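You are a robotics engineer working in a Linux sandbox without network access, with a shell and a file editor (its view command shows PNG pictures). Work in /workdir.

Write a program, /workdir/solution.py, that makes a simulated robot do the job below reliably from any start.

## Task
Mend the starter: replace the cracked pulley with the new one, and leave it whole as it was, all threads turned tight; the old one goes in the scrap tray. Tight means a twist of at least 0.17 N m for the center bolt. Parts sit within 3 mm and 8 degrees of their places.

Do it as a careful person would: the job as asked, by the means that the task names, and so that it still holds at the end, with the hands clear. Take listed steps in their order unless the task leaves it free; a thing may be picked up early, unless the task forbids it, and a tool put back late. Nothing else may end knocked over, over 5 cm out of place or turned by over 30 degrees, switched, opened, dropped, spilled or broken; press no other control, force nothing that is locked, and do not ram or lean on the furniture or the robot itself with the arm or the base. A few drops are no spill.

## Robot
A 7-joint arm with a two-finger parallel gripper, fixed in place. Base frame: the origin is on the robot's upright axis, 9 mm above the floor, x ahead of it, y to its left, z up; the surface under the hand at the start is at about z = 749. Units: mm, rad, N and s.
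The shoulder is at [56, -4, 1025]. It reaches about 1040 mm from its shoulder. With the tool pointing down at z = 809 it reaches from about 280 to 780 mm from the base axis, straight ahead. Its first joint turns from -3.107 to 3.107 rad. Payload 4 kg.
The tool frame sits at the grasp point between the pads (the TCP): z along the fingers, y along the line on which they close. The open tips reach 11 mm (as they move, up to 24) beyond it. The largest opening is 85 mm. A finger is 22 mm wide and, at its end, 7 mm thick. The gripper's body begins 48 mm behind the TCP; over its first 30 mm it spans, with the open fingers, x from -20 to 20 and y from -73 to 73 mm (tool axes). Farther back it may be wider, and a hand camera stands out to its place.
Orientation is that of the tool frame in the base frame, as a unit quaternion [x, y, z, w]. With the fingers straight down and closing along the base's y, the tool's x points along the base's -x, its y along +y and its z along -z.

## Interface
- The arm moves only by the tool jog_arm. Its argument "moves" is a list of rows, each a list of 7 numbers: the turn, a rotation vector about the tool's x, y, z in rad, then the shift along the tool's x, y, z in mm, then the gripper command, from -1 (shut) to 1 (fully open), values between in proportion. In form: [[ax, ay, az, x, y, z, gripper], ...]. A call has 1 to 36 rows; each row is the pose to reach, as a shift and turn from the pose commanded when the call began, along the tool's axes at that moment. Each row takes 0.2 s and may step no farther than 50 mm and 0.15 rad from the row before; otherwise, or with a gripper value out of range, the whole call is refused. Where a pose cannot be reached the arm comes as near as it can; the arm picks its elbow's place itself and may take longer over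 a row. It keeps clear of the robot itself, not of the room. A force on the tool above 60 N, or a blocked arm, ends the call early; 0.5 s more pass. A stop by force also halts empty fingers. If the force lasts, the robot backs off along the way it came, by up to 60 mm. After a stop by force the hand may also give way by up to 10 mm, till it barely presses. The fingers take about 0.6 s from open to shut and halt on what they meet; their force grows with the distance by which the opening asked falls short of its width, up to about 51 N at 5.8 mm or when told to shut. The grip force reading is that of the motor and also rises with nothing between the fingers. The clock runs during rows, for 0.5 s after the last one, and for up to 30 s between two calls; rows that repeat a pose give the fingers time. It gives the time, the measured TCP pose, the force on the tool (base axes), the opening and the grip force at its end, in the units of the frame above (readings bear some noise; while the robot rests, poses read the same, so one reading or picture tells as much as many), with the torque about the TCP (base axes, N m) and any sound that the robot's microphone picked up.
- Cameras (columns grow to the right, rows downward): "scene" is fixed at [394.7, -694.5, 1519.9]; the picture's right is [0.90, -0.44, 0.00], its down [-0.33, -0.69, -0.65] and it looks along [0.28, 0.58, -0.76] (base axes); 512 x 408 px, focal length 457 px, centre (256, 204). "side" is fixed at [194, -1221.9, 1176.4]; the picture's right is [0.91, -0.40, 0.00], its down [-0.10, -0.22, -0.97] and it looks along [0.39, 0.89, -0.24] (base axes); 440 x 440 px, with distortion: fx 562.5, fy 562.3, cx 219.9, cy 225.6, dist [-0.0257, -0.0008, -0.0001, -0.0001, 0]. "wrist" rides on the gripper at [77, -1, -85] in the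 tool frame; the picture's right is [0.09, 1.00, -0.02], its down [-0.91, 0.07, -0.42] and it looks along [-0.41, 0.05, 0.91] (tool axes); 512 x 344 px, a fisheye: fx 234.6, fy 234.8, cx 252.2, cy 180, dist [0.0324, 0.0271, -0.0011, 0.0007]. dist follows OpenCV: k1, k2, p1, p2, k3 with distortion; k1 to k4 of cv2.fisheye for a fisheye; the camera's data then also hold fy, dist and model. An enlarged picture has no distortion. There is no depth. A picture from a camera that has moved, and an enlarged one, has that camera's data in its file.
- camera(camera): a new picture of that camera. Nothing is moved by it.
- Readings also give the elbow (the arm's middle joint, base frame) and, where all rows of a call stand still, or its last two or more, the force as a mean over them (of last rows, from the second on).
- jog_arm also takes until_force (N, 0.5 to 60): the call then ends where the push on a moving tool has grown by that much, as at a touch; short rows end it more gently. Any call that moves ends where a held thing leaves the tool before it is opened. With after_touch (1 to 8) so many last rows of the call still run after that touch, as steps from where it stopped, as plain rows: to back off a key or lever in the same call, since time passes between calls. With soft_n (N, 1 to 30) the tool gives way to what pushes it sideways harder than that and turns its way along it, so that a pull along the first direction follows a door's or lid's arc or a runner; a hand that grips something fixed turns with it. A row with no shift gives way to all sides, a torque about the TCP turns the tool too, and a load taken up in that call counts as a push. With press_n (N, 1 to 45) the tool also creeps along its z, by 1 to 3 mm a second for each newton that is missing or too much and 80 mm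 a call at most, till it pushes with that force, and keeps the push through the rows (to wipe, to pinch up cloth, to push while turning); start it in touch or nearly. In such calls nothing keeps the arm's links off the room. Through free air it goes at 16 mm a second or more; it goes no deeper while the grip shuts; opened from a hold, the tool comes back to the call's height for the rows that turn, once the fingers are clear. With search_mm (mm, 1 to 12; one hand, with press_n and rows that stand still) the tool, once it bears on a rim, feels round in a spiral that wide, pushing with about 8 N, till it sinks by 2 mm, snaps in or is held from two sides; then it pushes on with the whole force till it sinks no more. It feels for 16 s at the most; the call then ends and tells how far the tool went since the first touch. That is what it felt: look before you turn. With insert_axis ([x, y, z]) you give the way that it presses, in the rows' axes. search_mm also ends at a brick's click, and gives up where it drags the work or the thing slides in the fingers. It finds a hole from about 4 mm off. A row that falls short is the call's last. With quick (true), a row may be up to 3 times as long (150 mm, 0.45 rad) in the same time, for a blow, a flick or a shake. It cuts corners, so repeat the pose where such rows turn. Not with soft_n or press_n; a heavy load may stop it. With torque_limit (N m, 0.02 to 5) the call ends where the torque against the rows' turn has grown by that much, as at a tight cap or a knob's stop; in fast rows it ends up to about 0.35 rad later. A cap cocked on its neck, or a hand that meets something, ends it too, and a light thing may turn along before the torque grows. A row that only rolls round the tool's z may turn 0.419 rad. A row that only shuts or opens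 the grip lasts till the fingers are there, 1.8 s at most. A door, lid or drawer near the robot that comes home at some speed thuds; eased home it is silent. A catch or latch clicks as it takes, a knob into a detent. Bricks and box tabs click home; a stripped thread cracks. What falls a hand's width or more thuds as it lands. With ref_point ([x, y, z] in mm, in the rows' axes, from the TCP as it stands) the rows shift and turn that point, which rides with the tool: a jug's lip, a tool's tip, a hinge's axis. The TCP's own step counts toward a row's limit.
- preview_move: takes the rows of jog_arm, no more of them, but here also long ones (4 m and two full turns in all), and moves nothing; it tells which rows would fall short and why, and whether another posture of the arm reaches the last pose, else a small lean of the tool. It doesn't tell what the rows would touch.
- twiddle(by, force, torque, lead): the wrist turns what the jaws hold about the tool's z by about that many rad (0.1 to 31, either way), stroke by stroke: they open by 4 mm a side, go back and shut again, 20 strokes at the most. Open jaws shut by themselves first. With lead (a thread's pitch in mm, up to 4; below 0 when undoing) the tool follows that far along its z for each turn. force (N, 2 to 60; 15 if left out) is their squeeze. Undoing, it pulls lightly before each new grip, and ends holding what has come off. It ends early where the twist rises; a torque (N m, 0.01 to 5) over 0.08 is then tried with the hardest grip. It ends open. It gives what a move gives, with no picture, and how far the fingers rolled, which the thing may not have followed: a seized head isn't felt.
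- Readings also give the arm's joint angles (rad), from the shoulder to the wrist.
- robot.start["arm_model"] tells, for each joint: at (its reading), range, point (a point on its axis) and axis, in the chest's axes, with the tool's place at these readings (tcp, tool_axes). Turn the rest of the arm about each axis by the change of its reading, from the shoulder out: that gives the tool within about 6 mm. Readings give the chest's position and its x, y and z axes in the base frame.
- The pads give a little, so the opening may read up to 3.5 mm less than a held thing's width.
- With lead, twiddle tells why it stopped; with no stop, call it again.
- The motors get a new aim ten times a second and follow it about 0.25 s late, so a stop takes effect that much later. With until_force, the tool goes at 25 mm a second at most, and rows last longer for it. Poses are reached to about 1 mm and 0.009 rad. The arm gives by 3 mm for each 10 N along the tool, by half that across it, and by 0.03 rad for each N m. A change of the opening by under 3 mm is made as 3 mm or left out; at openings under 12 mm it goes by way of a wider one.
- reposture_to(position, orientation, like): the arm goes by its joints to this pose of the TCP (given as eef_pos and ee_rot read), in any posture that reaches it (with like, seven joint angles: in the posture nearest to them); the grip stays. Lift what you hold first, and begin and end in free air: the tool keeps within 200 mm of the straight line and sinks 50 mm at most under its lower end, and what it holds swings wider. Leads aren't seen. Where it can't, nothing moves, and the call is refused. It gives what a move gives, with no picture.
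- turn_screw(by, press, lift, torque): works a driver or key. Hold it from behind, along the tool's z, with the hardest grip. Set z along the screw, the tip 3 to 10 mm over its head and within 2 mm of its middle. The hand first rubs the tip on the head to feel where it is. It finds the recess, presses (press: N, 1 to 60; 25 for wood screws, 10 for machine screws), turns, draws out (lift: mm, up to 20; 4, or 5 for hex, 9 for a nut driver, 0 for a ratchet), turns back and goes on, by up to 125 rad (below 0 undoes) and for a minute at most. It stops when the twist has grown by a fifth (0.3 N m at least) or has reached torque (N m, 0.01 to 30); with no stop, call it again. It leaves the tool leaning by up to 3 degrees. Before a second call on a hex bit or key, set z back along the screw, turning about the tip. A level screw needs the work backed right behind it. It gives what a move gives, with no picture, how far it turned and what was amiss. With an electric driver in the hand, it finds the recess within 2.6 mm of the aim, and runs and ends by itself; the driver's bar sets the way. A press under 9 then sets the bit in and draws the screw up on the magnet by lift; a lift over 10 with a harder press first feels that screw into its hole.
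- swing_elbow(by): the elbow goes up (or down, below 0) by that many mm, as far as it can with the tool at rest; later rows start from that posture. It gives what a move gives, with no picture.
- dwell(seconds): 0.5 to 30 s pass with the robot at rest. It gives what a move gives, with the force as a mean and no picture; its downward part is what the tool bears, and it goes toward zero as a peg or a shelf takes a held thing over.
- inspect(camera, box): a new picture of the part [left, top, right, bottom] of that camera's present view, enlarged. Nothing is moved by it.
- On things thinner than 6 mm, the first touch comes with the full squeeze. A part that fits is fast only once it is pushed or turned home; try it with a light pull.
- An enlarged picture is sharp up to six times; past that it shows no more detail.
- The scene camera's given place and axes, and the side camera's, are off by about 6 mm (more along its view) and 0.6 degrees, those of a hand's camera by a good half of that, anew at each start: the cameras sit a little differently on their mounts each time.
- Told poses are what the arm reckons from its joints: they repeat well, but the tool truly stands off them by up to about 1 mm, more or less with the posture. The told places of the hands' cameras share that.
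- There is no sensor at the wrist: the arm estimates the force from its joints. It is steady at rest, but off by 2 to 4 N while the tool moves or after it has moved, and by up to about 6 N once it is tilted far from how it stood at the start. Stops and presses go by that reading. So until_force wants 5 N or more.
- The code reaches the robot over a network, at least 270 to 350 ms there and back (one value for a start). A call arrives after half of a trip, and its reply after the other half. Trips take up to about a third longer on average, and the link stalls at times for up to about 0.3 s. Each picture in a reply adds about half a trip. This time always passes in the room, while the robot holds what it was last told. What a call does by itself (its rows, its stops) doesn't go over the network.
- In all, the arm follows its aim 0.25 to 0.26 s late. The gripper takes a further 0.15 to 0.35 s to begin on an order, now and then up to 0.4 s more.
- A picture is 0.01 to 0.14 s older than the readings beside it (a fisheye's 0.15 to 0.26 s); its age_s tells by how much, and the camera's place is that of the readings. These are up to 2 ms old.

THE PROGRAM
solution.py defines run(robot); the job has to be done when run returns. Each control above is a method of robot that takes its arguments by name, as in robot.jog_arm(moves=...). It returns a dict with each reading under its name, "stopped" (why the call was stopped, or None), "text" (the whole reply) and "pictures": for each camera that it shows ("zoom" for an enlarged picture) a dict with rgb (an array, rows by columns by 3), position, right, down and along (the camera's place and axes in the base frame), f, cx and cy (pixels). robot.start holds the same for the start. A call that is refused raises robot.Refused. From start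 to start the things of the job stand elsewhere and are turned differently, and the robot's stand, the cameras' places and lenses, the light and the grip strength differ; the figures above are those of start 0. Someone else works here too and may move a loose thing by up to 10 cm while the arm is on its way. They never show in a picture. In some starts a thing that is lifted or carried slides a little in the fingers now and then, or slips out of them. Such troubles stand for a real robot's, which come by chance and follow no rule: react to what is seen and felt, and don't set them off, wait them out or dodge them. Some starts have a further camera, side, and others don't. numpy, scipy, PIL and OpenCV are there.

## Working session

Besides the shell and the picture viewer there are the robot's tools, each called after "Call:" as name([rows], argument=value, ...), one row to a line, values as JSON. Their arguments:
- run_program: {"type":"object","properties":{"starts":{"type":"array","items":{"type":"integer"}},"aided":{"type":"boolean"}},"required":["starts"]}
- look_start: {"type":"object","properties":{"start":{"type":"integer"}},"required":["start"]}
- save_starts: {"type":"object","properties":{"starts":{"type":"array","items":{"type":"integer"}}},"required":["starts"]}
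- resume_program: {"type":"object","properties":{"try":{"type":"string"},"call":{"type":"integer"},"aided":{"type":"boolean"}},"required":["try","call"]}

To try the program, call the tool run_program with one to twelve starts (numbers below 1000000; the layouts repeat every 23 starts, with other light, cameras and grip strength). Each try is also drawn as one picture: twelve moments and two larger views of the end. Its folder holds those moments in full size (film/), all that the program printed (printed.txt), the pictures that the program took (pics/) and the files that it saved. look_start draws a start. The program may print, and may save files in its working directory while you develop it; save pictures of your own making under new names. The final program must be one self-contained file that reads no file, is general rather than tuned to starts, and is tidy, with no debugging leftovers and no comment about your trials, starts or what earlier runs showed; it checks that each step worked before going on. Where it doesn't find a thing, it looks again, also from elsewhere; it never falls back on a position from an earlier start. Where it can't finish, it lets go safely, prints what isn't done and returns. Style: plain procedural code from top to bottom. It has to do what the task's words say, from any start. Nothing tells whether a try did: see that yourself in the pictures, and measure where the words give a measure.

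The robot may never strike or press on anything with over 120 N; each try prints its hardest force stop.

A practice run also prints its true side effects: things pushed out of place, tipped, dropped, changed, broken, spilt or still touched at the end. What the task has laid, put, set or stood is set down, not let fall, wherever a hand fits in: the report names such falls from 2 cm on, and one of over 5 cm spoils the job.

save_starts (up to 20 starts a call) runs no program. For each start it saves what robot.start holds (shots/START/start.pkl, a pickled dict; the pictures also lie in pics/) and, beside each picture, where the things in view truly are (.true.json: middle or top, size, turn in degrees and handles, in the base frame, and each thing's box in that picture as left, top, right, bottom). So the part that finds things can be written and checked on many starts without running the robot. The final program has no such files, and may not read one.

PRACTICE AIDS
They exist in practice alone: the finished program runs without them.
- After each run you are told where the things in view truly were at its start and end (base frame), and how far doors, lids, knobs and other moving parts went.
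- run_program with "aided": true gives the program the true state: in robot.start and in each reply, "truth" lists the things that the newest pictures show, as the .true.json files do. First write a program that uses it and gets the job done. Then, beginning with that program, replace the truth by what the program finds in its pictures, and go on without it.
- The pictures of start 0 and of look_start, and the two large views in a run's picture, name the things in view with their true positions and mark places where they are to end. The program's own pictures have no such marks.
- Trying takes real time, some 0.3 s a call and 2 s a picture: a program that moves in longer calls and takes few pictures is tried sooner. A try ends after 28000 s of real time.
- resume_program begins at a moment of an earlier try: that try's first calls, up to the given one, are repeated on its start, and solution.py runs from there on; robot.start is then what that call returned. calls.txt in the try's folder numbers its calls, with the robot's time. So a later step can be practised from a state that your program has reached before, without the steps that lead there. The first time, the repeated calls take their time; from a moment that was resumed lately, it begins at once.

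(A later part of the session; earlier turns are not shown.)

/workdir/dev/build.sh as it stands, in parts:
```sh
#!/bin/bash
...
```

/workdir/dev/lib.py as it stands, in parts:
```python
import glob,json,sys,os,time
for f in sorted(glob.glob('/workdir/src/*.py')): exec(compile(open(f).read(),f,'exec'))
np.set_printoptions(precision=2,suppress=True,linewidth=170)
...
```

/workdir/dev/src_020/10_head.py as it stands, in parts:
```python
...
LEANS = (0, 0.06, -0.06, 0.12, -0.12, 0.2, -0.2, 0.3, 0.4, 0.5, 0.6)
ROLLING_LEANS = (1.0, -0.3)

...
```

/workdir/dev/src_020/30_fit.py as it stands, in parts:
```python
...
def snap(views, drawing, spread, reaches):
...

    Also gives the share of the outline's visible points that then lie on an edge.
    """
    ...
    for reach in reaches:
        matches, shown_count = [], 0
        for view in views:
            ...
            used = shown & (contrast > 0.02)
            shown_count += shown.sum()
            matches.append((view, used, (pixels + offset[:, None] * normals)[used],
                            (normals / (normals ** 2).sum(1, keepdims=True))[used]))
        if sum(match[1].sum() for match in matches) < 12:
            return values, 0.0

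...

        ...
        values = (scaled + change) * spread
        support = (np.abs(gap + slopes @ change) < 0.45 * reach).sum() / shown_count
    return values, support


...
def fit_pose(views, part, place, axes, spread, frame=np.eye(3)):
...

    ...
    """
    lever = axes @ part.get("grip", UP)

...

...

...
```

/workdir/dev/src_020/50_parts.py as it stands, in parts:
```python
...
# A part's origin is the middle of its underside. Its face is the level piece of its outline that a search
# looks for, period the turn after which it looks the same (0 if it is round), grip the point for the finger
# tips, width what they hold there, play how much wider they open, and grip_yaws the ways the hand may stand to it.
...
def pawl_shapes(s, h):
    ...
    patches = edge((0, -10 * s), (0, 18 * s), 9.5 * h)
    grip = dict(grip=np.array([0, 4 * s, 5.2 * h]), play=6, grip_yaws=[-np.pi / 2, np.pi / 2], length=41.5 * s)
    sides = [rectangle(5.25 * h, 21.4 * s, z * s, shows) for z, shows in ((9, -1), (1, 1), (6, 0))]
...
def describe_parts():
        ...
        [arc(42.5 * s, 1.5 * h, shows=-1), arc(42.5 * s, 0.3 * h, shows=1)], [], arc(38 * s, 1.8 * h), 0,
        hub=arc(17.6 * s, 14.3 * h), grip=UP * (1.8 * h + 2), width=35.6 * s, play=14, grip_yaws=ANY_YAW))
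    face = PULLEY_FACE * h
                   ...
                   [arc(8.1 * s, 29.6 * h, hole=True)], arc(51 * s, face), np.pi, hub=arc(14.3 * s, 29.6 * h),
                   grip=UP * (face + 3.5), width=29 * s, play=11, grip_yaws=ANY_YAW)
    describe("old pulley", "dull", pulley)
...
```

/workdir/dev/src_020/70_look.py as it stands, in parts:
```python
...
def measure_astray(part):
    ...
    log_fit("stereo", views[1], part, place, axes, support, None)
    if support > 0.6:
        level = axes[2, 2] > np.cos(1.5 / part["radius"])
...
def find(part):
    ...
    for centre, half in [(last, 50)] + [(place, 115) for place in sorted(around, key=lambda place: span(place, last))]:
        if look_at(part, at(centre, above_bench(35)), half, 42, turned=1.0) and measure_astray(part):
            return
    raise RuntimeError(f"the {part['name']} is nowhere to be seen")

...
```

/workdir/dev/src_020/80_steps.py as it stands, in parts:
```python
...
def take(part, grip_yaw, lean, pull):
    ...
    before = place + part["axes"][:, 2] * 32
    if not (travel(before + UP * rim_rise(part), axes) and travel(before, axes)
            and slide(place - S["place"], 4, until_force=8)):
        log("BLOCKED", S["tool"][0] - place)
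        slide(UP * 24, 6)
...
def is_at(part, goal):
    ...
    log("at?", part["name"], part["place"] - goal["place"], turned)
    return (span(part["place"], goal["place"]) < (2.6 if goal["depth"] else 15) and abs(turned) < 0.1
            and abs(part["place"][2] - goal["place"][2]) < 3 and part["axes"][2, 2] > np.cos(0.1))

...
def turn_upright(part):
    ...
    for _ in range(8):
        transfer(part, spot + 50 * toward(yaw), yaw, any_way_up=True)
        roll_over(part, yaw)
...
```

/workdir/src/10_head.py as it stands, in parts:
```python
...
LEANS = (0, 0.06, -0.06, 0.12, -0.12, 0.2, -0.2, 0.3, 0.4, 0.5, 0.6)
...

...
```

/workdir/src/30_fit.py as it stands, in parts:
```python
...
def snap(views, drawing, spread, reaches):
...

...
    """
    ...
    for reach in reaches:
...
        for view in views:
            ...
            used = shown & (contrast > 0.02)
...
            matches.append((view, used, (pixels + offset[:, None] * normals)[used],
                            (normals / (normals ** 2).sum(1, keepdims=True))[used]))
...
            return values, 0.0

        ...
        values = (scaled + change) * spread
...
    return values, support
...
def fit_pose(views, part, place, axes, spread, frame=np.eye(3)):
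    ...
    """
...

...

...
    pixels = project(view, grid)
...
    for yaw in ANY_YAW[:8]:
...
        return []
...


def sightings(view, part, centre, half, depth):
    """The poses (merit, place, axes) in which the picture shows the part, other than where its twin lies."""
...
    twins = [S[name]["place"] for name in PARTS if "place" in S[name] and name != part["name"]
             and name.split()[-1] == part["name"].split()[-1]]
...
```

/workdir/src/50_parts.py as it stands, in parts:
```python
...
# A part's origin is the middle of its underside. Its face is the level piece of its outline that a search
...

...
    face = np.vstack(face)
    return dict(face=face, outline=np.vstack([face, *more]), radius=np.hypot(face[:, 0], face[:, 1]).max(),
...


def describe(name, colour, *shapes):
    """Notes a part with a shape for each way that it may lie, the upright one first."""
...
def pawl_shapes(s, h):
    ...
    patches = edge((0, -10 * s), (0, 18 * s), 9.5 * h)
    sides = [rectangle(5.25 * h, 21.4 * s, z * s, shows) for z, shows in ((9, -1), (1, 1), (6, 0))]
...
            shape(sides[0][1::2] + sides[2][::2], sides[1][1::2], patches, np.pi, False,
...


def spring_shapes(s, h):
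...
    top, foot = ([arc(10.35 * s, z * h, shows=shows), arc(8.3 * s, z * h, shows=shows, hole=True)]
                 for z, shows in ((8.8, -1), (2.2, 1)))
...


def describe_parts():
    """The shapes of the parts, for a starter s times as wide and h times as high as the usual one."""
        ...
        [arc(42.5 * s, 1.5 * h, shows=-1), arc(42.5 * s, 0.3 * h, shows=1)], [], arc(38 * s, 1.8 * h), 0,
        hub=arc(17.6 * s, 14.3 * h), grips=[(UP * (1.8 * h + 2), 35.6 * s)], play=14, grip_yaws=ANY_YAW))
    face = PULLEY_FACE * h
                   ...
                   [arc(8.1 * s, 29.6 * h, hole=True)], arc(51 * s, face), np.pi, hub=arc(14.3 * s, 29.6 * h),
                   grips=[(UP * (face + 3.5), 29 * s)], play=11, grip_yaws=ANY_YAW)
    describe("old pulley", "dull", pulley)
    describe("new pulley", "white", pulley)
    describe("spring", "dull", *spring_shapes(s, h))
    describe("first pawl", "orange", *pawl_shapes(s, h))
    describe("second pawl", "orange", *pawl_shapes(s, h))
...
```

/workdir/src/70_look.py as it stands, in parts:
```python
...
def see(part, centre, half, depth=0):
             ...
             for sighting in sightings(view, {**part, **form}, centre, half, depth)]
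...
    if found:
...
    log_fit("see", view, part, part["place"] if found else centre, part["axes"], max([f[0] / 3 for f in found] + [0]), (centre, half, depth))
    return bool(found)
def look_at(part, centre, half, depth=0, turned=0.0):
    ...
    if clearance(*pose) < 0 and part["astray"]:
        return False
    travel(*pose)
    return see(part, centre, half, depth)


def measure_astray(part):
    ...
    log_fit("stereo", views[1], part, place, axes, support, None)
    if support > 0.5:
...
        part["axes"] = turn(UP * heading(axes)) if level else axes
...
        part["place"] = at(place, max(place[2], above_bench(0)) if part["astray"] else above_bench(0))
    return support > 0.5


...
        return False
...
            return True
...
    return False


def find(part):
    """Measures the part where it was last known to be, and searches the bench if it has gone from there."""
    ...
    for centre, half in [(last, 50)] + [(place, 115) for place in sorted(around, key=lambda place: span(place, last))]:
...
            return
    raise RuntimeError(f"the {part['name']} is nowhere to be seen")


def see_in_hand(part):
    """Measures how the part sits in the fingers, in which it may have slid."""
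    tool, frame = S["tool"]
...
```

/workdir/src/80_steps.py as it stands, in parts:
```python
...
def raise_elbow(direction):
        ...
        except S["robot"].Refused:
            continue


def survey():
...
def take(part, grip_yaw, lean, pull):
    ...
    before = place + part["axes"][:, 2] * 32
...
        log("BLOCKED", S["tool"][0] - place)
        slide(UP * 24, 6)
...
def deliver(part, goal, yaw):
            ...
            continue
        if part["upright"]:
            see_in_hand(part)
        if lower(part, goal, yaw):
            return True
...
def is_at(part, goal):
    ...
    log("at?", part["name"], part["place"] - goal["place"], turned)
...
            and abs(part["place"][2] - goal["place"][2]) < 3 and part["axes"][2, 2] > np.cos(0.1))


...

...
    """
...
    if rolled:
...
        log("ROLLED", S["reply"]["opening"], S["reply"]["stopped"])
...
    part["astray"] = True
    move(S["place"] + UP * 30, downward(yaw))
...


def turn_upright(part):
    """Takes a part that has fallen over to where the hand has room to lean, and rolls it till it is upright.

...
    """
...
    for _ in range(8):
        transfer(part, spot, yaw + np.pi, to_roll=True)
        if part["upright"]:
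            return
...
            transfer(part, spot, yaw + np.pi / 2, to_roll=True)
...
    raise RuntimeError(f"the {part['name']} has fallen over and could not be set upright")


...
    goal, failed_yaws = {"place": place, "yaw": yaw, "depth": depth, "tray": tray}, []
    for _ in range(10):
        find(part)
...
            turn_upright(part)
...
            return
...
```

View /workdir/dev/a.png

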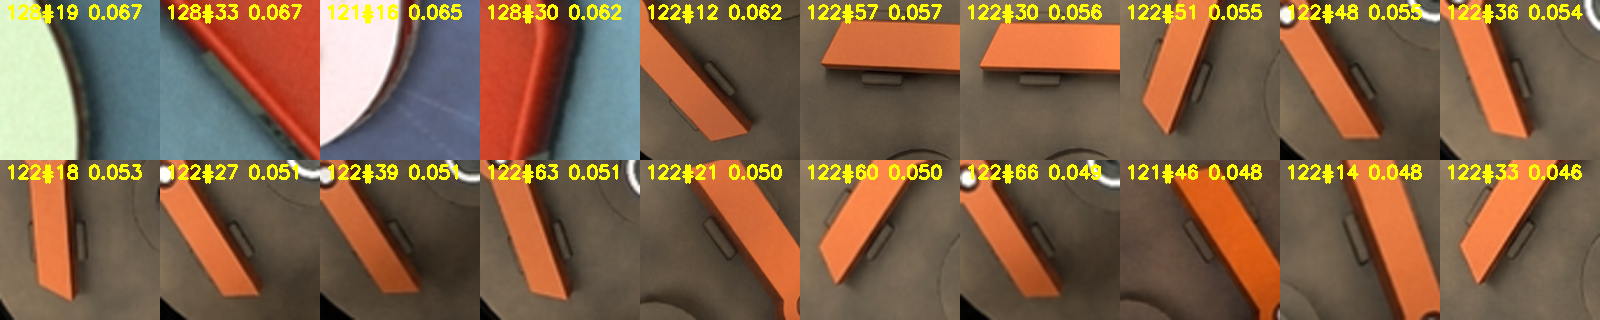

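```bash
cd /workdir; cp -r src dev/src_020; cat dev/ed.py; cd dev; cat > e1.py <<'EOF'
def rep(f, a, b):
    p='/workdir/src/'+f; s=open(p).read(); assert s.count(a)==1, (f, a, s.count(a)); open(p,'w').write(s.replace(a,b))
def cut(f, a, b, new):
    p='/workdir/src/'+f; s=open(p).read(); i=s.index(a); j=s.index(b,i) if b else len(s); open(p,'w').write(s[:i]+new+s[j:])
EOF
python3 - <<'EOF'
from e1 import *
F='30_fit.py'
rep(F,"Also gives the share of the outline's visible points that then lie on an edge.","Also gives the share of the outline's visible points that then lie on an edge, in the worst picture.")
rep(F,"matches, shown_count = [], 0","matches, shown_counts = [], []")
rep(F,"shown_count += shown.sum()","shown_counts.append(max(shown.sum(), 1))")
rep(F,"        if sum(match[1].sum() for match in matches) < 12:\n","        source = np.repeat(np.arange(len(views)), [match[1].sum() for match in matches])\n        if len(source) < 12:\n")
rep(F,"support = (np.abs(gap + slopes @ change) < 0.45 * reach).sum() / shown_count","support = min(np.bincount(source, np.abs(gap + slopes @ change) < 0.45 * reach, len(views)) / shown_counts)")
rep(F,'''def sightings(view, part, centre, half, depth):
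    """The poses (merit, place, axes) in which the picture shows the part, other than where its twin lies."""
''','''def coil_sightings(view, part, centre, half):
    """Where the picture shows three bright coils side by side, as on a spring that has fallen over."""
    grid = level_grid(centre + UP * part["face"][0, 2], half + 10, 0.5)
    pixels = project(view, grid)
    light = np.log(cv2.GaussianBlur(view["rgb"].astype(np.float32), (0, 0), 0.5) + 25).mean(2)
    light = cv2.GaussianBlur(sample(light, pixels, cv2.BORDER_REPLICATE), (0, 0), 0.9)
    cells, ribs = np.indices(light.shape).T, 0.0
    for yaw in ANY_YAW[:8]:
        for pitch in part["pitch"] * np.array([0.74, 0.87, 1.0]):
            lines = [sample(light, cells + k * pitch * toward(yaw)[:2], cv2.BORDER_REPLICATE) for k in range(-3, 4)]
            ribs = np.maximum(ribs, np.min([(lines[k + 1] - lines[k]) * (-1) ** k for k in range(6)], axis=0))
    field = ndimage.gaussian_filter(ribs / (ribs + 0.04) * ndimage.gaussian_filter(edge_directions(view, grid), 4), 7)
    cell = np.unravel_index(np.argmax(np.abs(field)), field.shape)
    if abs(field[cell]) < (0.012 if half < 40 else 0.004):
        return []
    ray = (grid[cell] - view["eye"]) / (grid[cell] - view["eye"])[2]
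    on_pulley, on_bench = (at(grid[cell] + ray * (z - centre[2]), z)
                           for z in (above_bench(PULLEY_SEAT + PULLEY_FACE), above_bench(0)))
    place = on_pulley if span(on_pulley, S["starter"]) < 76 * S["size"] else on_bench
    return [(150 * abs(field[cell]), place, turn(UP * np.angle(field[cell]) / 2))]


def sightings(view, part, centre, half, depth):
    """The poses (merit, place, axes) in which the picture shows the part, other than where its twin lies."""
    if part["pitch"]:
        return coil_sightings(view, part, centre, half)
''')
F='50_parts.py'
cut(F,"# looks for, period","def describe(",'''# looks for, and period the turn after which it looks the same (0 if it is round). Each of its grips is a point
# for the finger tips and the width that they hold there; play is how much wider they open, and grip_yaws are
# the ways in which the hand may stand to the part.

def shape(face, more, patches, period, upright=True, pitch=0, **rest):
    face = np.vstack(face)
    return dict(face=face, outline=np.vstack([face, *more]), radius=np.hypot(face[:, 0], face[:, 1]).max(),
                patches=patches[:, :3], period=period, upright=upright, pitch=pitch, **rest)


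''')
cut(F,"    grip = dict(grip=np.array([0, 4","def describe_parts",'''    sides = [rectangle(5.25 * h, 21.4 * s, z * s, shows) for z, shows in ((9, -1), (1, 1), (6, 0))]
    points = [np.array([0, y * s, 5.2 * h]) for y in (4, 4, 16, -20, 23)]
    grips = [(point, (8.5 if point[1] > 0 else 12.3) * s) for point in points]
    rest = dict(play=6, grip_yaws=[-np.pi / 2, np.pi / 2], length=43 * s)
    return (shape([top, eye], [foot], patches, 2 * np.pi, grips=grips, **rest),
            shape([top * mirror, eye], [foot * mirror], patches, 2 * np.pi, False, grips=grips, **rest),
            shape(sides[0][1::2] + sides[2][::2], sides[1][1::2], patches, np.pi, False,
                  grips=[(at(point, 2), 10.5 * h) for point in points], **rest))


def spring_shapes(s, h):
    """The spring upright and on its side."""
    top, foot = ([arc(10.35 * s, z * h, shows=shows), arc(8.3 * s, z * h, shows=shows, hole=True)]
                 for z, shows in ((8.8, -1), (2.2, 1)))
    patches, grips = arc(9.4 * s, 10 * h), [(UP * 2.5, 21.5 * s)]
    return (shape(top, foot, patches, 0, blur=1.0, grips=grips, play=12, grip_yaws=ANY_YAW),
            shape(rectangle(5.5 * h, 10.75 * s, 18 * s), [], patches, np.pi, False, pitch=2.8 * h,
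                  grips=grips, play=18, grip_yaws=[0, np.pi], length=21.5 * s))


''')
rep(F,"grip=UP * (1.8 * h + 2), width=35.6 * s,","grips=[(UP * (1.8 * h + 2), 35.6 * s)],")
rep(F,"grip=UP * (face + 3.5), width=29 * s,","grips=[(UP * (face + 3.5), 29 * s)],")
s=open('/workdir/src/'+F).read(); i=s.rindex("    top, foot = ([arc(10.35"); j=s.index('    describe("first pawl"'); open('/workdir/src/'+F,'w').write(s[:i]+'    describe("spring", "dull", *spring_shapes(s, h))\n'+s[j:])
rep('30_fit.py','lever = axes @ part.get("grip", UP)','lever = axes @ part.get("grip", UP * part["face"][0, 2])')
F='70_look.py'
cut(F,"    if found:\n        _, place","    log_fit(\"see\"",'''    part["sightings"] = [dict(form, place=place, axes=axes, view=view)
                         for _, place, axes, form in sorted(found, key=lambda sighting: -sighting[0])]
    if found:
        part.update(part["sightings"][0])
''')
rep(F,'''        return False
    slide(45 *''','''        return False
    if part["pitch"]:
        return True
    slide(45 *''')
cut(F,"    if support > 0.6:","def find(",'''    if support > 0.5:
        level = axes[2, 2] > np.cos(1.5 / part["radius"] if part["upright"] else 0.25)
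        part["axes"] = turn(UP * heading(axes)) if level else axes
        part["astray"] = not level or place[2] > above_bench(1.5 if part["upright"] else 4)
        part["place"] = at(place, max(place[2], above_bench(0)) if part["astray"] else above_bench(0))
    return support > 0.5


def search(part, centre, half):
    """Looks for a part that is astray round centre, and takes a closer look at whatever resembles it."""
    if not look_at(part, at(centre, above_bench(35)), half, 42, turned=1.0):
        return False
    sightings_left = part["sightings"]
    while sightings_left:
        first = sightings_left[0]
        part.update(first)
        if measure_astray(part):
            return True
        sightings_left = [other for other in sightings_left if span(other["place"], first["place"]) > 20]
    return False


''')
rep(F,"        if look_at(part, at(centre, above_bench(35)), half, 42, turned=1.0) and measure_astray(part):\n            return\n","        if search(part, centre, half):\n            return\n")
F='80_steps.py'
rep(F,'''    if not (travel(before + UP * rim_rise(part), axes) and travel(before, axes)
            and slide(place - S["place"], 4, until_force=8)):
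        log(''','''    if travel(before + UP * rim_rise(part), axes) and travel(before, axes):
        if not slide(place - S["place"], 4, until_force=8):
            slide(UP * 1.5, 1)
    if np.linalg.norm(S["place"] - place) > 6:
        log(''')
rep(F,"        see_in_hand(part)\n","        if part[\"upright\"]:\n            see_in_hand(part)\n")
cut(F,"def roll_over(","def transfer(",'''def roll_over(part, yaw, width, last_lean):
    """Takes a fallen part with the hand leaning far back and sets it down with the hand leaning forward.

    Tells whether it stayed in the fingers.
    """
    grip_yaw = np.pi / 2 * round((yaw - heading(part["axes"])) / (np.pi / 2))
    held = dict(part, grip=toward(grip_yaw) * 7.5 + UP * 2.5, width=width, play=14)
    rolled = take(held, grip_yaw, LEAN_BACK, pull=12)
    if rolled:
        axes = downward(yaw, last_lean)
        slide(UP * 10, 4)
        move(part["place"] + UP * 26 - axes[:, 2] * tip_length(width), axes, pace=4)
        slide(-UP * 23, 1, until_force=5)
        rolled = holding(held)
        log("ROLLED", S["reply"]["opening"], S["reply"]["stopped"])
        let_go(held)
    part["astray"] = True
    move(S["place"] + UP * 30, downward(yaw))
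    return rolled


def turn_upright(part):
    """Takes a part that has fallen over to where the hand has room to lean, and rolls it till it is upright.

    A pawl whose bevel faces up cannot be held by its ends, so it is first turned end over end.
    """
    spot = free_spot(80)
    yaw = min(ANY_YAW, key=lambda yaw: sum(awkwardness(spot, downward(yaw, lean))
                                           + max(160 - span(spot - 130 * lean * toward(yaw), S["starter"]), 0)
                                           for lean in (LEAN_BACK, LEAN_FAR_FORWARD)))
    for _ in range(8):
        transfer(part, spot, yaw + np.pi, any_way_up=True)
        if part["upright"]:
            return
        if not roll_over(part, yaw, part["length"], LEAN_FORWARD):
            transfer(part, spot, yaw + np.pi / 2, any_way_up=True)
            if not part["upright"]:
                roll_over(part, yaw, part["grips"][0][1], LEAN_FAR_FORWARD)
    raise RuntimeError(f"the {part['name']} has fallen over and could not be set upright")


''')
cut(F,"def transfer(","            failed_yaws.append",'''def transfer(part, place, yaw=None, depth=0.0, tray=None, to_roll=False):
    """Takes the part to a place and sees that it lies there. One that is to be rolled is left if upright."""
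    goal, failed_yaws = {"place": place, "yaw": yaw, "depth": depth, "tray": tray}, []
    for _ in range(10):
        find(part)
        if not (part["upright"] or to_roll):
            turn_upright(part)
        if is_at(part, goal) or (part["upright"] and to_roll):
            return
        part["grip"], part["width"] = part["grips"][len(failed_yaws) % len(part["grips"])]
        grip_yaw, lean, last_yaw = choose_grip(part, goal, failed_yaws)
        part["astray"] = True
        if not take(part, grip_yaw, lean, pull=12 + 3 * len(failed_yaws)):
''')
rep(F,"            continue\n        if not deliver(","            continue\n        failed_yaws = []\n        if not deliver(")
s=open('/workdir/src/'+F).read().replace("any_way_up=True","to_roll=True"); open('/workdir/src/'+F,'w').write(s)
rep(F,'''    return (span(part["place"], goal["place"]) < (2.6 if goal["depth"] else 15) and abs(turned) < 0.1
''','''    most_off, most_turned = (2.6, 0.1) if goal["depth"] else (15, 0.25)
    return (span(part["place"], goal["place"]) < most_off and abs(turned) < most_turned
''')
rep('10_head.py',"ROLLING_LEANS = (1.0, -0.3)","LEAN_BACK, LEAN_FORWARD, LEAN_FAR_FORWARD = 1.0, -0.3, -0.8  # for rolling a part over")
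EOF
cat > t18.py <<'EOF'
from ov import *
out=[]
for d in sorted(glob.glob('/workdir/runs/019_*'))+sorted(glob.glob('/workdir/runs/017_*')):
    L=looks(d); r=[]
    for a,b in zip(L,L[1:]):
        if b['kind']!='stereo': continue
        v0,_=setup(a); v1,p=setup(b)
        ts=[t for t in b['truth'] if 'centre' in t and t['name'].split()[-1]==b['name'].split()[-1] and span(t['centre'],b['place'])<12]
        s=fit_pose([v0,v1],p,b['place'],b['axes'],[3,3,5,.1,.1,.1])[2]
        r.append(f"{b['name'].split()[-1][:2]}{b.get('form',0)}{'' if ts else 'X'}:{s:.2f}")
    print(d[-3:],' '.join(r[:22]))
EOF
python3 t18.py
```

```text
def sub(p,*pairs):
    t=open(p).read()
    for a,b in pairs:
        assert a in t,(p,a)
        t=t.replace(a,b)
    open(p,'w').write(t)
def between(p,a,b,new):
    t=open(p).read(); i=t.index(a); j=t.index(b,i) if b else len(t)
    open(p,'w').write(t[:i]+new+t[j:])
121 sp0X:0.31 sp0X:0.16 sp0X:0.31 sp0X:0.33 sp0X:0.24 sp0X:0.29 sp0X:0.34 sp0X:0.39 sp0X:0.16 sp0X:0.36
122 sp0X:0.24 sp0X:0.18 sp0X:0.23 sp0X:0.18 sp0X:0.18 sp0X:0.13 sp0X:0.17 sp0X:0.23 sp0X:0.21 sp0X:0.28 sp0X:0.18 sp0X:0.16 sp0X:0.29 sp0X:0.16 sp0X:0.11 sp0X:0.16 sp0X:0.25
123 sp0X:0.19 sp0X:0.20
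124 sp0:0.84 pa2:0.54 pa2:0.51 pa1:0.93 pa1:1.00 pa2:0.79 pa2:0.61 pa2:0.79 pa2:0.89 pa2:0.78 pa2:0.54 pa2:1.00 pa2:0.96 pa2:0.66 pa2:0.66 pa2:0.90 pa2:0.87 pa2:0.76
125 sp0:0.76 sp0:0.75
126 sp0:0.92 pa2:0.91 pa2:0.80 pa2:0.70 pa2:0.63 pa2:0.55 pa2:0.77 pa2:0.72 pa2:0.77 pa2:0.93 pa2:0.72 pa2:0.87 pa1:0.75 pa2:0.80 pa2:0.87 pa2:0.85
127 sp0:0.88 pa1:0.96 pa1:0.77 pa0:0.89 pa2:0.60 pa2:0.98 pa1:0.97 pa2:0.78 pa2:0.82 pa2:0.87 pa2:0.93 pa2:0.81 pa2:0.93 pa2:0.79 pa2:0.75 pa2:0.80 pa2:0.90 pa2:0.84
128 sp0X:0.26 sp0X:0.18
129 sp0:0.84 pa0:0.94 pa0:0.88 pa0:0.99 pa0:0.97 pa0:1.00 pa0:1.00 pa0:1.00
130 sp0:0.91 pa0:0.90 pa2:0.67 pa2:0.81 pa2:0.62 pa1:0.96 pa2:0.80 pa2:0.90 pa0:0.98 pa0:0.98 pa0:0.97 sp0X:0.18
103 pu0:0.99 pu0:1.00 pa0:0.75
106 re0:0.77 pu0:0.99 pu0:0.97 pa0:1.00 pu0:0.99
111 re0:0.98 pu0:0.99 re0:1.00
112 re0:0.99 pa0:0.98 re0:0.66 pu0:0.95
113 pu0:0.97 pu0:1.00 pa0:0.73 re0:0.94
114 pa0:0.35 pa0:0.43 pa0:0.43
115 re0:0.88 pu0:0.93 sp0:0.77 re0X:0.19 re0X:0.17 re0X:0.15 re0:0.16 re0:1.00
116 re0:0.97 pu0:0.76 pu0:1.00 pa0:0.99 sp0:0.83
117 pu0:0.98 pu0:1.00
118 re0:1.00
119 
120 pu0:0.99
```

```bash
cd /workdir; tail -1 runs/019_start124/solution.py; tail -1 runs/017_start114/solution.py; sed -i 's/support > 0\.5:$/support > 0.45:/; s/return support > 0\.5$/return support > 0.45/' src/70_look.py; grep -n "support >" src/*.py; dev/build.sh; cat dev/inject.py >> solution.py; tail -1 runs/019_start124/solution.py >> solution.py
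```

```text
SEED = 1; DROPS = {"spring": 1, "first pawl": 0.5, "second pawl": 0.5}
SEED = 0; DROPS = {"retainer": 0.6, "old pulley": 0.6, "new pulley": 0.8}
src/30_fit.py:255:            if support > 0.5 and support + score > 1.25:
src/70_look.py:69:    if support > 0.45:
src/70_look.py:74:    return support > 0.45
1359 solution.py
```

Call:
run_program(starts=[121,122,123,124,126,127,128,129,130], aided=true)

```text
start 121: the program crashed; ended at 944 s after 324 calls; force stops 0; side effects: rc pawl0 is still touched; picture: runs/021_start121/film.png
truly, at the start (base frame, mm): new pulley middle [627.0, 31.0, 722.0], turned -121.0 degrees; starter pawl middle [635.0, -386.0, 754.0], turned -95.0 degrees; starter pawl middle [636.0, -313.0, 754.0], turned 85.0 degrees; pawl retainer middle [636.0, -349.0, 769.0], turned -95.0 degrees; center bolt middle [636.0, -349.0, 773.0], turned -95.0 degrees; cracked pulley middle [636.0, -349.0, 747.0], turned -95.0 degrees; scrap tray top [561.0, -573.0, 710.0], turned -102.0 degrees; brake fluid bottle middle [357.0, -410.0, 814.0], turned -9.0 degrees
truly, at the end (base frame, mm): new pulley middle [636.0, -349.0, 747.0], turned -95.0 degrees; starter pawl middle [485.0, -14.0, 751.0], turned -96.0 degrees; starter pawl middle [636.0, -313.0, 754.0], turned 85.0 degrees; friction spring middle [556.0, -164.0, 712.0], turned -72.0 degrees; pawl retainer middle [450.0, -220.0, 714.0], turned -80.0 degrees; center bolt middle [451.0, -220.0, 720.0], turned 155.0 degrees; cracked pulley middle [476.0, 126.0, 722.0], turned -52.0 degrees; scrap tray top [561.0, -573.0, 710.0], turned -102.0 degrees; cover gasket middle [725.0, 217.0, 715.0], turned -95.0 degrees; spark plug middle [613.0, 301.0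, 754.0], turned -95.0 degrees; cover bolt middle [617.0, 341.0, 728.0], turned -95.0 degrees; brake fluid bottle middle [357.0, -410.0, 814.0], turned -9.0 degrees; cover bolt middle [620.0, 382.0, 728.0], turned -95.0 degrees; valve cover middle [715.0, 362.0, 741.0], turned -60.0 degrees
Stopped, because 'tray'. Not done: putting the pawls, the spring and the retainer back; tightening the center bolt; laying the cracked pulley in the scrap tray
Traceback (most recent call last):
  File "solution.py", line 1328, in run
    withdraw()
    ~~~~~~~~^^
  File "solution.py", line 1300, in withdraw
    lay_aside(S["last taken"])
    ~~~~~~~~~^^^^^^^^^^^^^^^^^
  File "solution.py", line 1102, in lay_aside
    rests = deliver(part, {"place": free_spot(part["radius"]), "yaw": None, "depth": 0}, heading(part["axes"]))
  File "solution.py", line 1084, in deliver
    tray = goal["tray"]
           ~~~~^^^^^^^^
KeyError: 'tray'

start 122: the program ran to its end; ended at 1992 s after 760 calls; force stops 0; side effects: none; picture: runs/021_start122/film.png
truly, at the start (base frame, mm): new pulley middle [203.0, -665.0, 743.0], turned 97.0 degrees; starter pawl middle [429.0, -573.0, 777.0], turned -139.0 degrees; starter pawl middle [479.0, -523.0, 777.0], turned 41.0 degrees; pawl retainer middle [454.0, -548.0, 793.0], turned -139.0 degrees; center bolt middle [454.0, -548.0, 798.0], turned -139.0 degrees; cracked pulley middle [454.0, -548.0, 770.0], turned -139.0 degrees; scrap tray top [646.0, -334.0, 731.0], turned -117.0 degrees; brake fluid bottle middle [442.0, -126.0, 844.0], turned 31.0 degrees
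truly, at the end (base frame, mm): new pulley middle [454.0, -548.0, 770.0], turned -139.0 degrees; starter pawl middle [430.0, -573.0, 777.0], turned -139.0 degrees; starter pawl middle [479.0, -523.0, 777.0], turned 42.0 degrees; pawl retainer middle [454.0, -548.0, 793.0], turned -139.0 degrees; center bolt middle [454.0, -548.0, 798.0], turned -44.0 degrees; cracked pulley middle [646.0, -335.0, 747.0], turned -119.0 degrees; scrap tray top [646.0, -334.0, 731.0], turned -117.0 degrees; scrap tray middle [646.0, -334.0, 738.0], turned -117.0 degrees; brake fluid bottle middle [442.0, -126.0, 844.0], turned 31.0 degrees; cover gasket middle [957.0, -169.0, 740.0], turned -139.0 degrees
truly, parts that move: brown parts box lid flap turns from 90 (shut) to 0 (open) degrees: 0 at the start, 0 to 0 on the way, 0 at the end
The starter is mended and the cracked pulley lies in the scrap tray.

start 123: the program ran to its end; ended at 769 s after 271 calls; force stops 0; side effects: none; picture: runs/021_start123/film.png
truly, at the start (base frame, mm): new pulley middle [675.0, 22.0, 676.0], turned 31.0 degrees; starter pawl middle [688.0, -300.0, 704.0], turned -88.0 degrees; pawl retainer middle [685.0, -268.0, 718.0], turned -88.0 degrees; center bolt middle [685.0, -268.0, 722.0], turned -88.0 degrees; cracked pulley middle [685.0, -268.0, 699.0], turned -88.0 degrees; scrap tray top [625.0, -461.0, 667.0], turned -76.0 degrees; chain lube can middle [371.0, -379.0, 744.0], turned -108.0 degrees
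truly, at the end (base frame, mm): new pulley middle [675.0, 22.0, 676.0], turned 31.0 degrees; starter pawl middle [688.0, -300.0, 704.0], turned -88.0 degrees; starter pawl middle [681.0, -236.0, 704.0], turned 91.0 degrees; friction spring middle [650.0, -262.0, 710.0], turned -15.0 degrees; pawl retainer middle [505.0, -232.0, 669.0], turned -93.0 degrees; center bolt middle [505.0, -233.0, 675.0], turned 148.0 degrees; cracked pulley middle [685.0, -268.0, 699.0], turned -88.0 degrees; scrap tray top [625.0, -461.0, 667.0], turned -76.0 degrees; scrap tray middle [625.0, -461.0, 673.0], turned -76.0 degrees; leaflet middle [912.0, -373.0, 786.0], turned -87.0 degrees; chain lube can middle [371.0, -379.0, 744.0], turned -108.0 degrees; spray can middle [570.0, -666.0, 755.0], turned 78.0 degrees
Stopped, because the spring could not be put in its place. Not done: taking off the retainer, the spring, the pawls and the cracked pulley; fitting the new pulley; putting the pawls, the spring and the retainer back; tightening the center bolt; laying the cracked pulley in the scrap tray

start 124: the program ran to its end; ended at 1725 s after 602 calls; force stops 0; side effects: none; picture: runs/021_start124/film.png
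truly, at the start (base frame, mm): new pulley middle [626.0, 105.0, 822.0], turned -101.0 degrees; starter pawl middle [734.0, -189.0, 855.0], turned -76.0 degrees; starter pawl middle [712.0, -121.0, 855.0], turned 104.0 degrees; pawl retainer middle [723.0, -155.0, 871.0], turned -76.0 degrees; center bolt middle [723.0, -155.0, 875.0], turned -76.0 degrees; cracked pulley middle [723.0, -155.0, 848.0], turned -76.0 degrees; scrap tray top [613.0, -379.0, 811.0], turned -94.0 degrees; spark plug socket middle [501.0, -67.0, 856.0], turned -90.0 degrees; chain lube can middle [395.0, 16.0, 898.0], turned 95.0 degrees; scrap tray middle [613.0, -379.0, 818.0], turned -94.0 degrees
truly, at the end (base frame, mm): new pulley middle [723.0, -155.0, 848.0], turned -76.0 degrees; starter pawl middle [734.0, -189.0, 855.0], turned -76.0 degrees; starter pawl middle [712.0, -120.0, 855.0], turned 104.0 degrees; pawl retainer middle [723.0, -155.0, 871.0], turned -77.0 degrees; center bolt middle [723.0, -155.0, 876.0], turned -26.0 degrees; cracked pulley middle [614.0, -379.0, 826.0], turned -102.0 degrees; scrap tray top [613.0, -379.0, 811.0], turned -94.0 degrees; scrap tray middle [613.0, -379.0, 818.0], turned -94.0 degrees; spark plug socket middle [501.0, -67.0, 856.0], turned -90.0 degrees; brake fluid bottle middle [883.0, -472.0, 925.0], turned -126.0 degrees; chain lube can middle [395.0, 16.0, 898.0], turned 95.0 degrees
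The starter is mended and the cracked pulley lies in the scrap tray.

start 126: the program ran to its end; ended at 1155 s after 376 calls; force stops 0; side effects: none; picture: runs/021_start126/film.png
truly, at the start (base frame, mm): new pulley middle [656.0, 207.0, 807.0], turned 89.0 degrees; starter pawl middle [672.0, -125.0, 839.0], turned -79.0 degrees; starter pawl middle [652.0, -51.0, 839.0], turned 101.0 degrees; pawl retainer middle [662.0, -88.0, 855.0], turned -79.0 degrees; center bolt middle [662.0, -88.0, 859.0], turned -79.0 degrees; cracked pulley middle [662.0, -88.0, 833.0], turned -79.0 degrees; scrap tray top [704.0, -341.0, 796.0], turned -54.0 degrees; paint can middle [429.0, 24.0, 872.0], turned 41.0 degrees; mineral spirits bottle middle [462.0, -330.0, 918.0], turned 102.0 degrees
truly, at the end (base frame, mm): new pulley middle [662.0, -88.0, 833.0], turned 101.0 degrees; starter pawl middle [630.0, -270.0, 797.0], turned -61.0 degrees; starter pawl middle [643.0, 67.0, 797.0], turned 29.0 degrees; friction spring middle [589.0, 78.0, 797.0], turned -67.0 degrees; pawl retainer middle [471.0, -173.0, 799.0], turned -102.0 degrees; center bolt middle [472.0, -173.0, 805.0], turned -20.0 degrees; cracked pulley middle [478.0, 247.0, 807.0], turned -37.0 degrees; scrap tray top [692.0, -340.0, 796.0], turned -61.0 degrees; mineral spirits bottle middle [462.0, -330.0, 918.0], turned 102.0 degrees; scrap tray middle [692.0, -340.0, 803.0], turned -61.0 degrees; paint can middle [427.0, 12.0, 872.0], turned 36.0 degrees
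Stopped, because the first pawl could not be put in its place. Not done: putting the pawls, the spring and the retainer back; tightening the center bolt; laying the cracked pulley in the scrap tray

start 127: the program ran to its end; ended at 904 s after 306 calls; force stops 0; side effects: none; picture: runs/021_start127/film.png
truly, at the start (base frame, mm): new pulley middle [493.0, -314.0, 747.0], turned -18.0 degrees; starter pawl middle [357.0, -556.0, 777.0], turned -129.0 degrees; starter pawl middle [396.0, -500.0, 777.0], turned 51.0 degrees; pawl retainer middle [377.0, -528.0, 791.0], turned -129.0 degrees; center bolt middle [377.0, -528.0, 795.0], turned -129.0 degrees; cracked pulley middle [377.0, -528.0, 770.0], turned -129.0 degrees; scrap tray top [230.0, -662.0, 737.0], turned -144.0 degrees; spray can middle [291.0, -237.0, 825.0], turned 58.0 degrees; paint can middle [152.0, -377.0, 806.0], turned 125.0 degrees
truly, at the end (base frame, mm): new pulley middle [493.0, -314.0, 747.0], turned -18.0 degrees; starter pawl middle [484.0, -237.0, 738.0], turned -1.0 degrees; starter pawl middle [622.0, -259.0, 738.0], turned 155.0 degrees; friction spring middle [412.0, -388.0, 738.0], turned -114.0 degrees; pawl retainer middle [527.0, -163.0, 740.0], turned -81.0 degrees; center bolt middle [527.0, -163.0, 745.0], turned 165.0 degrees; cracked pulley middle [377.0, -528.0, 770.0], turned -129.0 degrees; scrap tray top [230.0, -662.0, 737.0], turned -144.0 degrees; spray can middle [291.0, -237.0, 825.0], turned 58.0 degrees; spark plug middle [709.0, 14.0, 779.0], turned -129.0 degrees; cover gasket middle [757.0, -114.0, 741.0], turned -129.0 degrees; paint can middle [152.0, -377.0, 806.0], turned 125.0 degrees
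Stopped, because row 1 steps farther than a row can; nothing moved. Not done: taking off the retainer, the spring, the pawls and the cracked pulley; fitting the new pulley; putting the pawls, the spring and the retainer back; tightening the center bolt; laying the cracked pulley in the scrap tray

start 128: the program ran to its end; ended at 1534 s after 501 calls; force stops 0; side effects: none; picture: runs/021_start128/film.png
truly, at the start (base frame, mm): new pulley middle [680.0, -254.0, 794.0], turned 158.0 degrees; starter pawl middle [744.0, -116.0, 826.0], turned -79.0 degrees; pawl retainer middle [734.0, -80.0, 841.0], turned -79.0 degrees; center bolt middle [734.0, -80.0, 845.0], turned -79.0 degrees; cracked pulley middle [734.0, -80.0, 819.0], turned -79.0 degrees; scrap tray top [699.0, 298.0, 783.0], turned -53.0 degrees; mineral spirits bottle middle [500.0, -59.0, 910.0], turned -58.0 degrees; spark plug socket middle [568.0, 66.0, 830.0], turned -133.0 degrees
truly, at the end (base frame, mm): new pulley middle [734.0, -80.0, 819.0], turned 101.0 degrees; starter pawl middle [744.0, -116.0, 826.0], turned -79.0 degrees; starter pawl middle [724.0, -45.0, 826.0], turned 101.0 degrees; pawl retainer middle [735.0, -80.0, 841.0], turned -79.0 degrees; center bolt middle [734.0, -80.0, 845.0], turned -26.0 degrees; cracked pulley middle [698.0, 297.0, 798.0], turned -43.0 degrees; scrap tray top [699.0, 298.0, 783.0], turned -53.0 degrees; scrap tray middle [699.0, 298.0, 790.0], turned -53.0 degrees; brake fluid bottle middle [390.0, 388.0, 899.0], turned 144.0 degrees; spark plug socket middle [568.0, 66.0, 830.0], turned -133.0 degrees; cover gasket middle [655.0, 561.0, 793.0], turned -79.0 degrees; spark plug middle [497.0, 614.0, 833.0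], turned -79.0 degrees; mineral spirits bottle middle [500.0, -59.0, 910.0], turned -58.0 degrees; cover bolt middle [488.0, 659.0, 803.0], turned -79.0 degrees
The starter is mended and the cracked pulley lies in the scrap tray.

start 129: the program ran to its end; ended at 1331 s after 522 calls; force stops 0; side effects: none; picture: runs/021_start129/film.png
truly, at the start (base frame, mm): new pulley middle [304.0, -477.0, 753.0], turned -85.0 degrees; starter pawl middle [544.0, -439.0, 784.0], turned -102.0 degrees; starter pawl middle [553.0, -369.0, 784.0], turned 78.0 degrees; pawl retainer middle [548.0, -404.0, 799.0], turned -102.0 degrees; center bolt middle [548.0, -404.0, 803.0], turned -102.0 degrees; cracked pulley middle [548.0, -404.0, 778.0], turned -102.0 degrees; scrap tray top [713.0, -98.0, 742.0], turned -73.0 degrees
truly, at the end (base frame, mm): new pulley middle [548.0, -404.0, 778.0], turned -103.0 degrees; starter pawl middle [543.0, -439.0, 784.0], turned -104.0 degrees; starter pawl middle [553.0, -369.0, 784.0], turned 77.0 degrees; friction spring middle [561.0, -318.0, 750.0], turned -109.0 degrees; pawl retainer middle [369.0, -324.0, 746.0], turned -103.0 degrees; center bolt middle [369.0, -324.0, 751.0], turned -31.0 degrees; cracked pulley middle [474.0, -24.0, 753.0], turned -71.0 degrees; scrap tray top [713.0, -98.0, 742.0], turned -73.0 degrees; leaflet middle [774.0, -516.0, 863.0], turned -109.0 degrees; scrap tray middle [713.0, -98.0, 749.0], turned -73.0 degrees
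Stopped, because the spring could not be put in its place. Not done: putting the pawls, the spring and the retainer back; tightening the center bolt; laying the cracked pulley in the scrap tray

start 130: the program ran to its end; ended at 1218 s after 496 calls; force stops 0; side effects: none; picture: runs/021_start130/film.png
truly, at the start (base frame, mm): new pulley middle [377.0, -425.0, 711.0], turned -98.0 degrees; starter pawl middle [602.0, -387.0, 743.0], turned -104.0 degrees; starter pawl middle [615.0, -314.0, 743.0], turned 76.0 degrees; pawl retainer middle [609.0, -350.0, 759.0], turned -104.0 degrees; center bolt middle [609.0, -350.0, 763.0], turned -104.0 degrees; cracked pulley middle [609.0, -350.0, 736.0], turned -104.0 degrees; scrap tray top [661.0, -100.0, 699.0], turned -98.0 degrees; mineral spirits bottle middle [400.0, -223.0, 815.0], turned 90.0 degrees; scrap tray middle [661.0, -100.0, 706.0], turned -98.0 degrees; leaflet middle [858.0, -391.0, 824.0], turned -104.0 degrees
truly, at the end (base frame, mm): new pulley middle [609.0, -350.0, 736.0], turned -105.0 degrees; starter pawl middle [602.0, -387.0, 743.0], turned -104.0 degrees; starter pawl middle [616.0, -313.0, 743.0], turned 74.0 degrees; friction spring middle [608.0, -350.0, 758.0], turned -118.0 degrees; pawl retainer middle [308.0, -575.0, 703.0], turned -126.0 degrees; center bolt middle [309.0, -575.0, 708.0], turned 140.0 degrees; cracked pulley middle [469.0, -15.0, 711.0], turned -70.0 degrees; scrap tray top [661.0, -100.0, 699.0], turned -98.0 degrees; mineral spirits bottle middle [400.0, -223.0, 815.0], turned 90.0 degrees; leaflet middle [858.0, -391.0, 824.0], turned -104.0 degrees; scrap tray middle [661.0, -100.0, 706.0], turned -98.0 degrees
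Stopped, because the spring could not be put in its place. Not done: putting the pawls, the spring and the retainer back; tightening the center bolt; laying the cracked pulley in the scrap tray
```

```bash
cd /workdir; python3 dev/sum.py 021 | cut -c1-900; cd dev; python3 drops.py 021
```

```text
121 Stopped, because 'tray' :: cal4/2 h1.023 s1.043 off |ret |spr DROP 164 49 SEAR |spr |fir DROP 95 69 SEAR |fir |sec DROP 367 44 SEAR |sec |old |new |fir |sec L7 p0:7 p2:3 p3.5:-1 ASIDE TROU
122 OK :: cal4/7 h1.077 s0.996 off |ret |spr DROP 38 79 SEAR BLOCKED [ 0.07 -0.56 SEAR BLOCKED [ 0.7 -2.81  SEAR #19spr=0.0 BLOCKED [ 0.47 -0.76 SEAR #23spr=0.0 BLOCKED [-0.3 -0.48  SEAR BLOCKED [-0.61 0.04  SEAR #30spr=0.0 BLOCKED [-0.05 0.36  SEAR #34spr=0.0 BLOCKED [ 0.32 0.14  SEAR |spr #40spr=0.58 #40slid L-2 |fir |sec DROP 115 67 SEAR |sec |sec ROLLED 42.9 None SEAR #56sec=0.58 |sec ROLLED 43.3 None SEAR |sec |old |new |fir DROP 109 64 SEAR #71fir=0.0 |fir |fir ROLLED 43.3 None SEAR |fir |sec |spr DROP 38 79 SEAR #87spr=0.0 SEAR |spr |spr ROLLED 22.0 None SEAR |spr |ret TIGHT ROOM 0 |old
123 Stopped, because the spring could not be put in its place :: cal4/3 h0.886 s0.915 off |ret |spr DROP 52 62 SEAR SEAR BLOCKED [-0.02 -0.72 SEAR BLOCKED [-0.43 0.51  SEAR BLOCKED [ 0.02 -0.26 SEAR BLOCKED [-0.18 -0.23 SEAR BLOCKED [ 0.21 -0.21 SEAR BLOCKED [-0.41 -0.17 SEAR BLOCKED [ 0.38 0.07  SEAR BLOCKED [ 0.24 0.32  SEAR BLOCKED [ 0.23 -0.36 SEAR BLOCKED [-0.17 -0.42 TROU
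124 OK :: cal4/4 h1.051 s1.017 off |ret |spr DROP 67 67 SEAR |spr L2 p0:2 |fir |sec DROP 41 78 SEAR SEAR #29sec=0.49 |sec(W12.5) DROP 214 63 SEAR BLOCKED [ 0.32 0.33  SEAR BLOCKED [ 0.69 0.05  SEAR BLOCKED [ 0.08 0.09  SEAR |sec |sec ROOM -19 ROLLED 44.1 None SEAR |sec |sec ROLLED 44.1 None SEAR |sec ROLLED 44.4 None SEAR |sec |old |new |fir |sec #67slid L3 p0:3 p2:-1 |spr DROP 67 68 SEAR |spr |ret TIGHT |old
126 Stopped, because the first pawl could not be put in its place :: cal4/5 h1.03 s1.082 ROOM -39 off |ret |spr DROP 181 44 SEAR |fir |sec |old |new |fir DROP 92 63 SEAR #33fir=0.0 BLOCKED [-0.85 0.31  SEAR BLOCKED [-0.22 0.86  SEAR |fir(W13.2) STUCK SEAR |fir(W16.3) STUCK SEAR BLOCKED [-0.17 -0.08 SEAR |fir(W13.7) STUCK SEAR |fir(W13.7) STUCK SEAR |fir(W13.2) STUCK SEAR |fir(W16.3) STUCK TROU
127 Stopped, because row 1 steps farther than a row can; nothing moved :: cal4/10 h0.938 s0.965 off |ret |spr DROP 97 50 SEAR |spr <452.2'stopped in row 20: the held thing left the tool; the commanded pose is now the measured one'] [446.9, -407.8,> L9 SEAR |spr |fir ROOM 8 |sec DROP 23 71 SEAR SEAR BLOCKED [ 0.13 -0.03 SEAR BLOCKED [ 0.08 0.21  SEAR BLOCKED [ 0.01 -0.17 SEAR BLOCKED [-0.3 0.72 1 SEAR |sec <896.6'stopped in row 10: the held thing left the tool; the commanded pose is now the measured one'] [468.9, -191.2,> TROU
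128 OK :: cal4/5 h1.012 s1.051 off |ret |spr DROP 167 44 SEAR |spr |fir |sec <630.1'heard: thud'] [661.8, -155.9, 874.2] 17.2> DROP 104 67 SEAR #24sec=0.0 ROOM -2 BLOCKED [0.12 0.24 6 SEAR BLOCKED [ 0.21 -0.33 SEAR BLOCKED [-0.28 -0.01 SEAR |sec |old(W29.2) |new |fir |sec |spr DROP 146 49 SEAR |spr |ret TIGHT |old(W29.2)
129 Stopped, because the spring could not be put in its place :: cal4/3 h0.977 s1.007 off |ret |spr DROP 177 42 SEAR |fir |sec DROP 7 73 SEAR BLOCKED [-1.55 -1.13 SEAR BLOCKED [-1.75 -0.97 SEAR BLOCKED [ 0.19 -0.1  SEAR |sec |old #41new=0.0 #42new=0.0 SEAR |new |fir |sec DROP 244 44 SEAR |sec L9 p0:9 p2:1 |spr DROP 59 65 SEAR BLOCKED [ 0.19 0.16  SEAR BLOCKED [-0.46 -0.04 SEAR BLOCKED [ 0.01 -0.26 SEAR BLOCKED [ 0.16 0.21  SEAR BLOCKED [-0.59 0.28  SEAR BLOCKED [-0.3 -0.1 2 SEAR BLOCKED [ 0.45 -0.43 SEAR BLOCKED [ 0.21 0.43  SEAR BLOCKED [-0.71 -0.07 TROU SPRING_SEAT, S["spri
130 Stopped, because the spring could not be put in its place :: <3.7'out of reach, approached as far as the arm can: row 8 (row 8: joint 6 at its end (1 is at the shoulder); shor> cal4/6 h1.035 s1.066 off |ret |spr DROP 172 48 SEAR |spr |fir DROP 50 76 SEAR |fir |sec |old |new |fir |sec DROP 331 51 SEAR |sec |spr DROP 37 77 SEAR #48spr=0.0 BLOCKED [ 0.35 0.27  SEAR BLOCKED [-0.18 0.3 3 SEAR BLOCKED [ 0.22 0.24  SEAR BLOCKED [ 0.54 0.6 2 SEAR BLOCKED [-0.26 -0.38 SEAR BLOCKED [ 3.01 -1.08 SEAR BLOCKED [ 0.55 -0.06 SEAR BLOCKED [-0.15 0.08  SEAR |spr L2 p0:2 p2:2 p3.5:0 TROU SPRING_SEAT, S["spri
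121 spr 164 49>r129 z0 t0; fir 95 69>r72 z37 t0; sec 367 44>r356 z0 t0
122 spr 38 79>r41 z45 t180; sec 115 67>r171 z1 t180; fir 109 64>r209 z-2 t90
123 spr 52 62>r35 z34 t90
124 spr 67 67>r46 z43 t0; sec 41 78>r38 z41 t67; sec 214 63>r221 z-2 t90; spr 67 68>r109 z0 t180
126 spr 181 44>r181 z0 t0; fir 92 63>r192 z0 t0
127 spr 97 50>r110 z0 t0; spr ['stopped>r140 z0 t0; sec 23 71>r22 z38 t180
128 spr 167 44>r145 z0 t0; sec 104 67>r206 z0 t0; spr 146 49>r169 z0 t0
129 spr 177 42>r168 z-1 t0; sec 7 73>r26 z39 t0; sec 244 44>r238 z-1 t0; spr 59 65>r88 z5 t0
130 spr 172 48>r146 z0 t0; fir 50 76>r39 z42 t0; sec 331 51>r347 z0 t0; spr 37 77>r89 z6 t0
```

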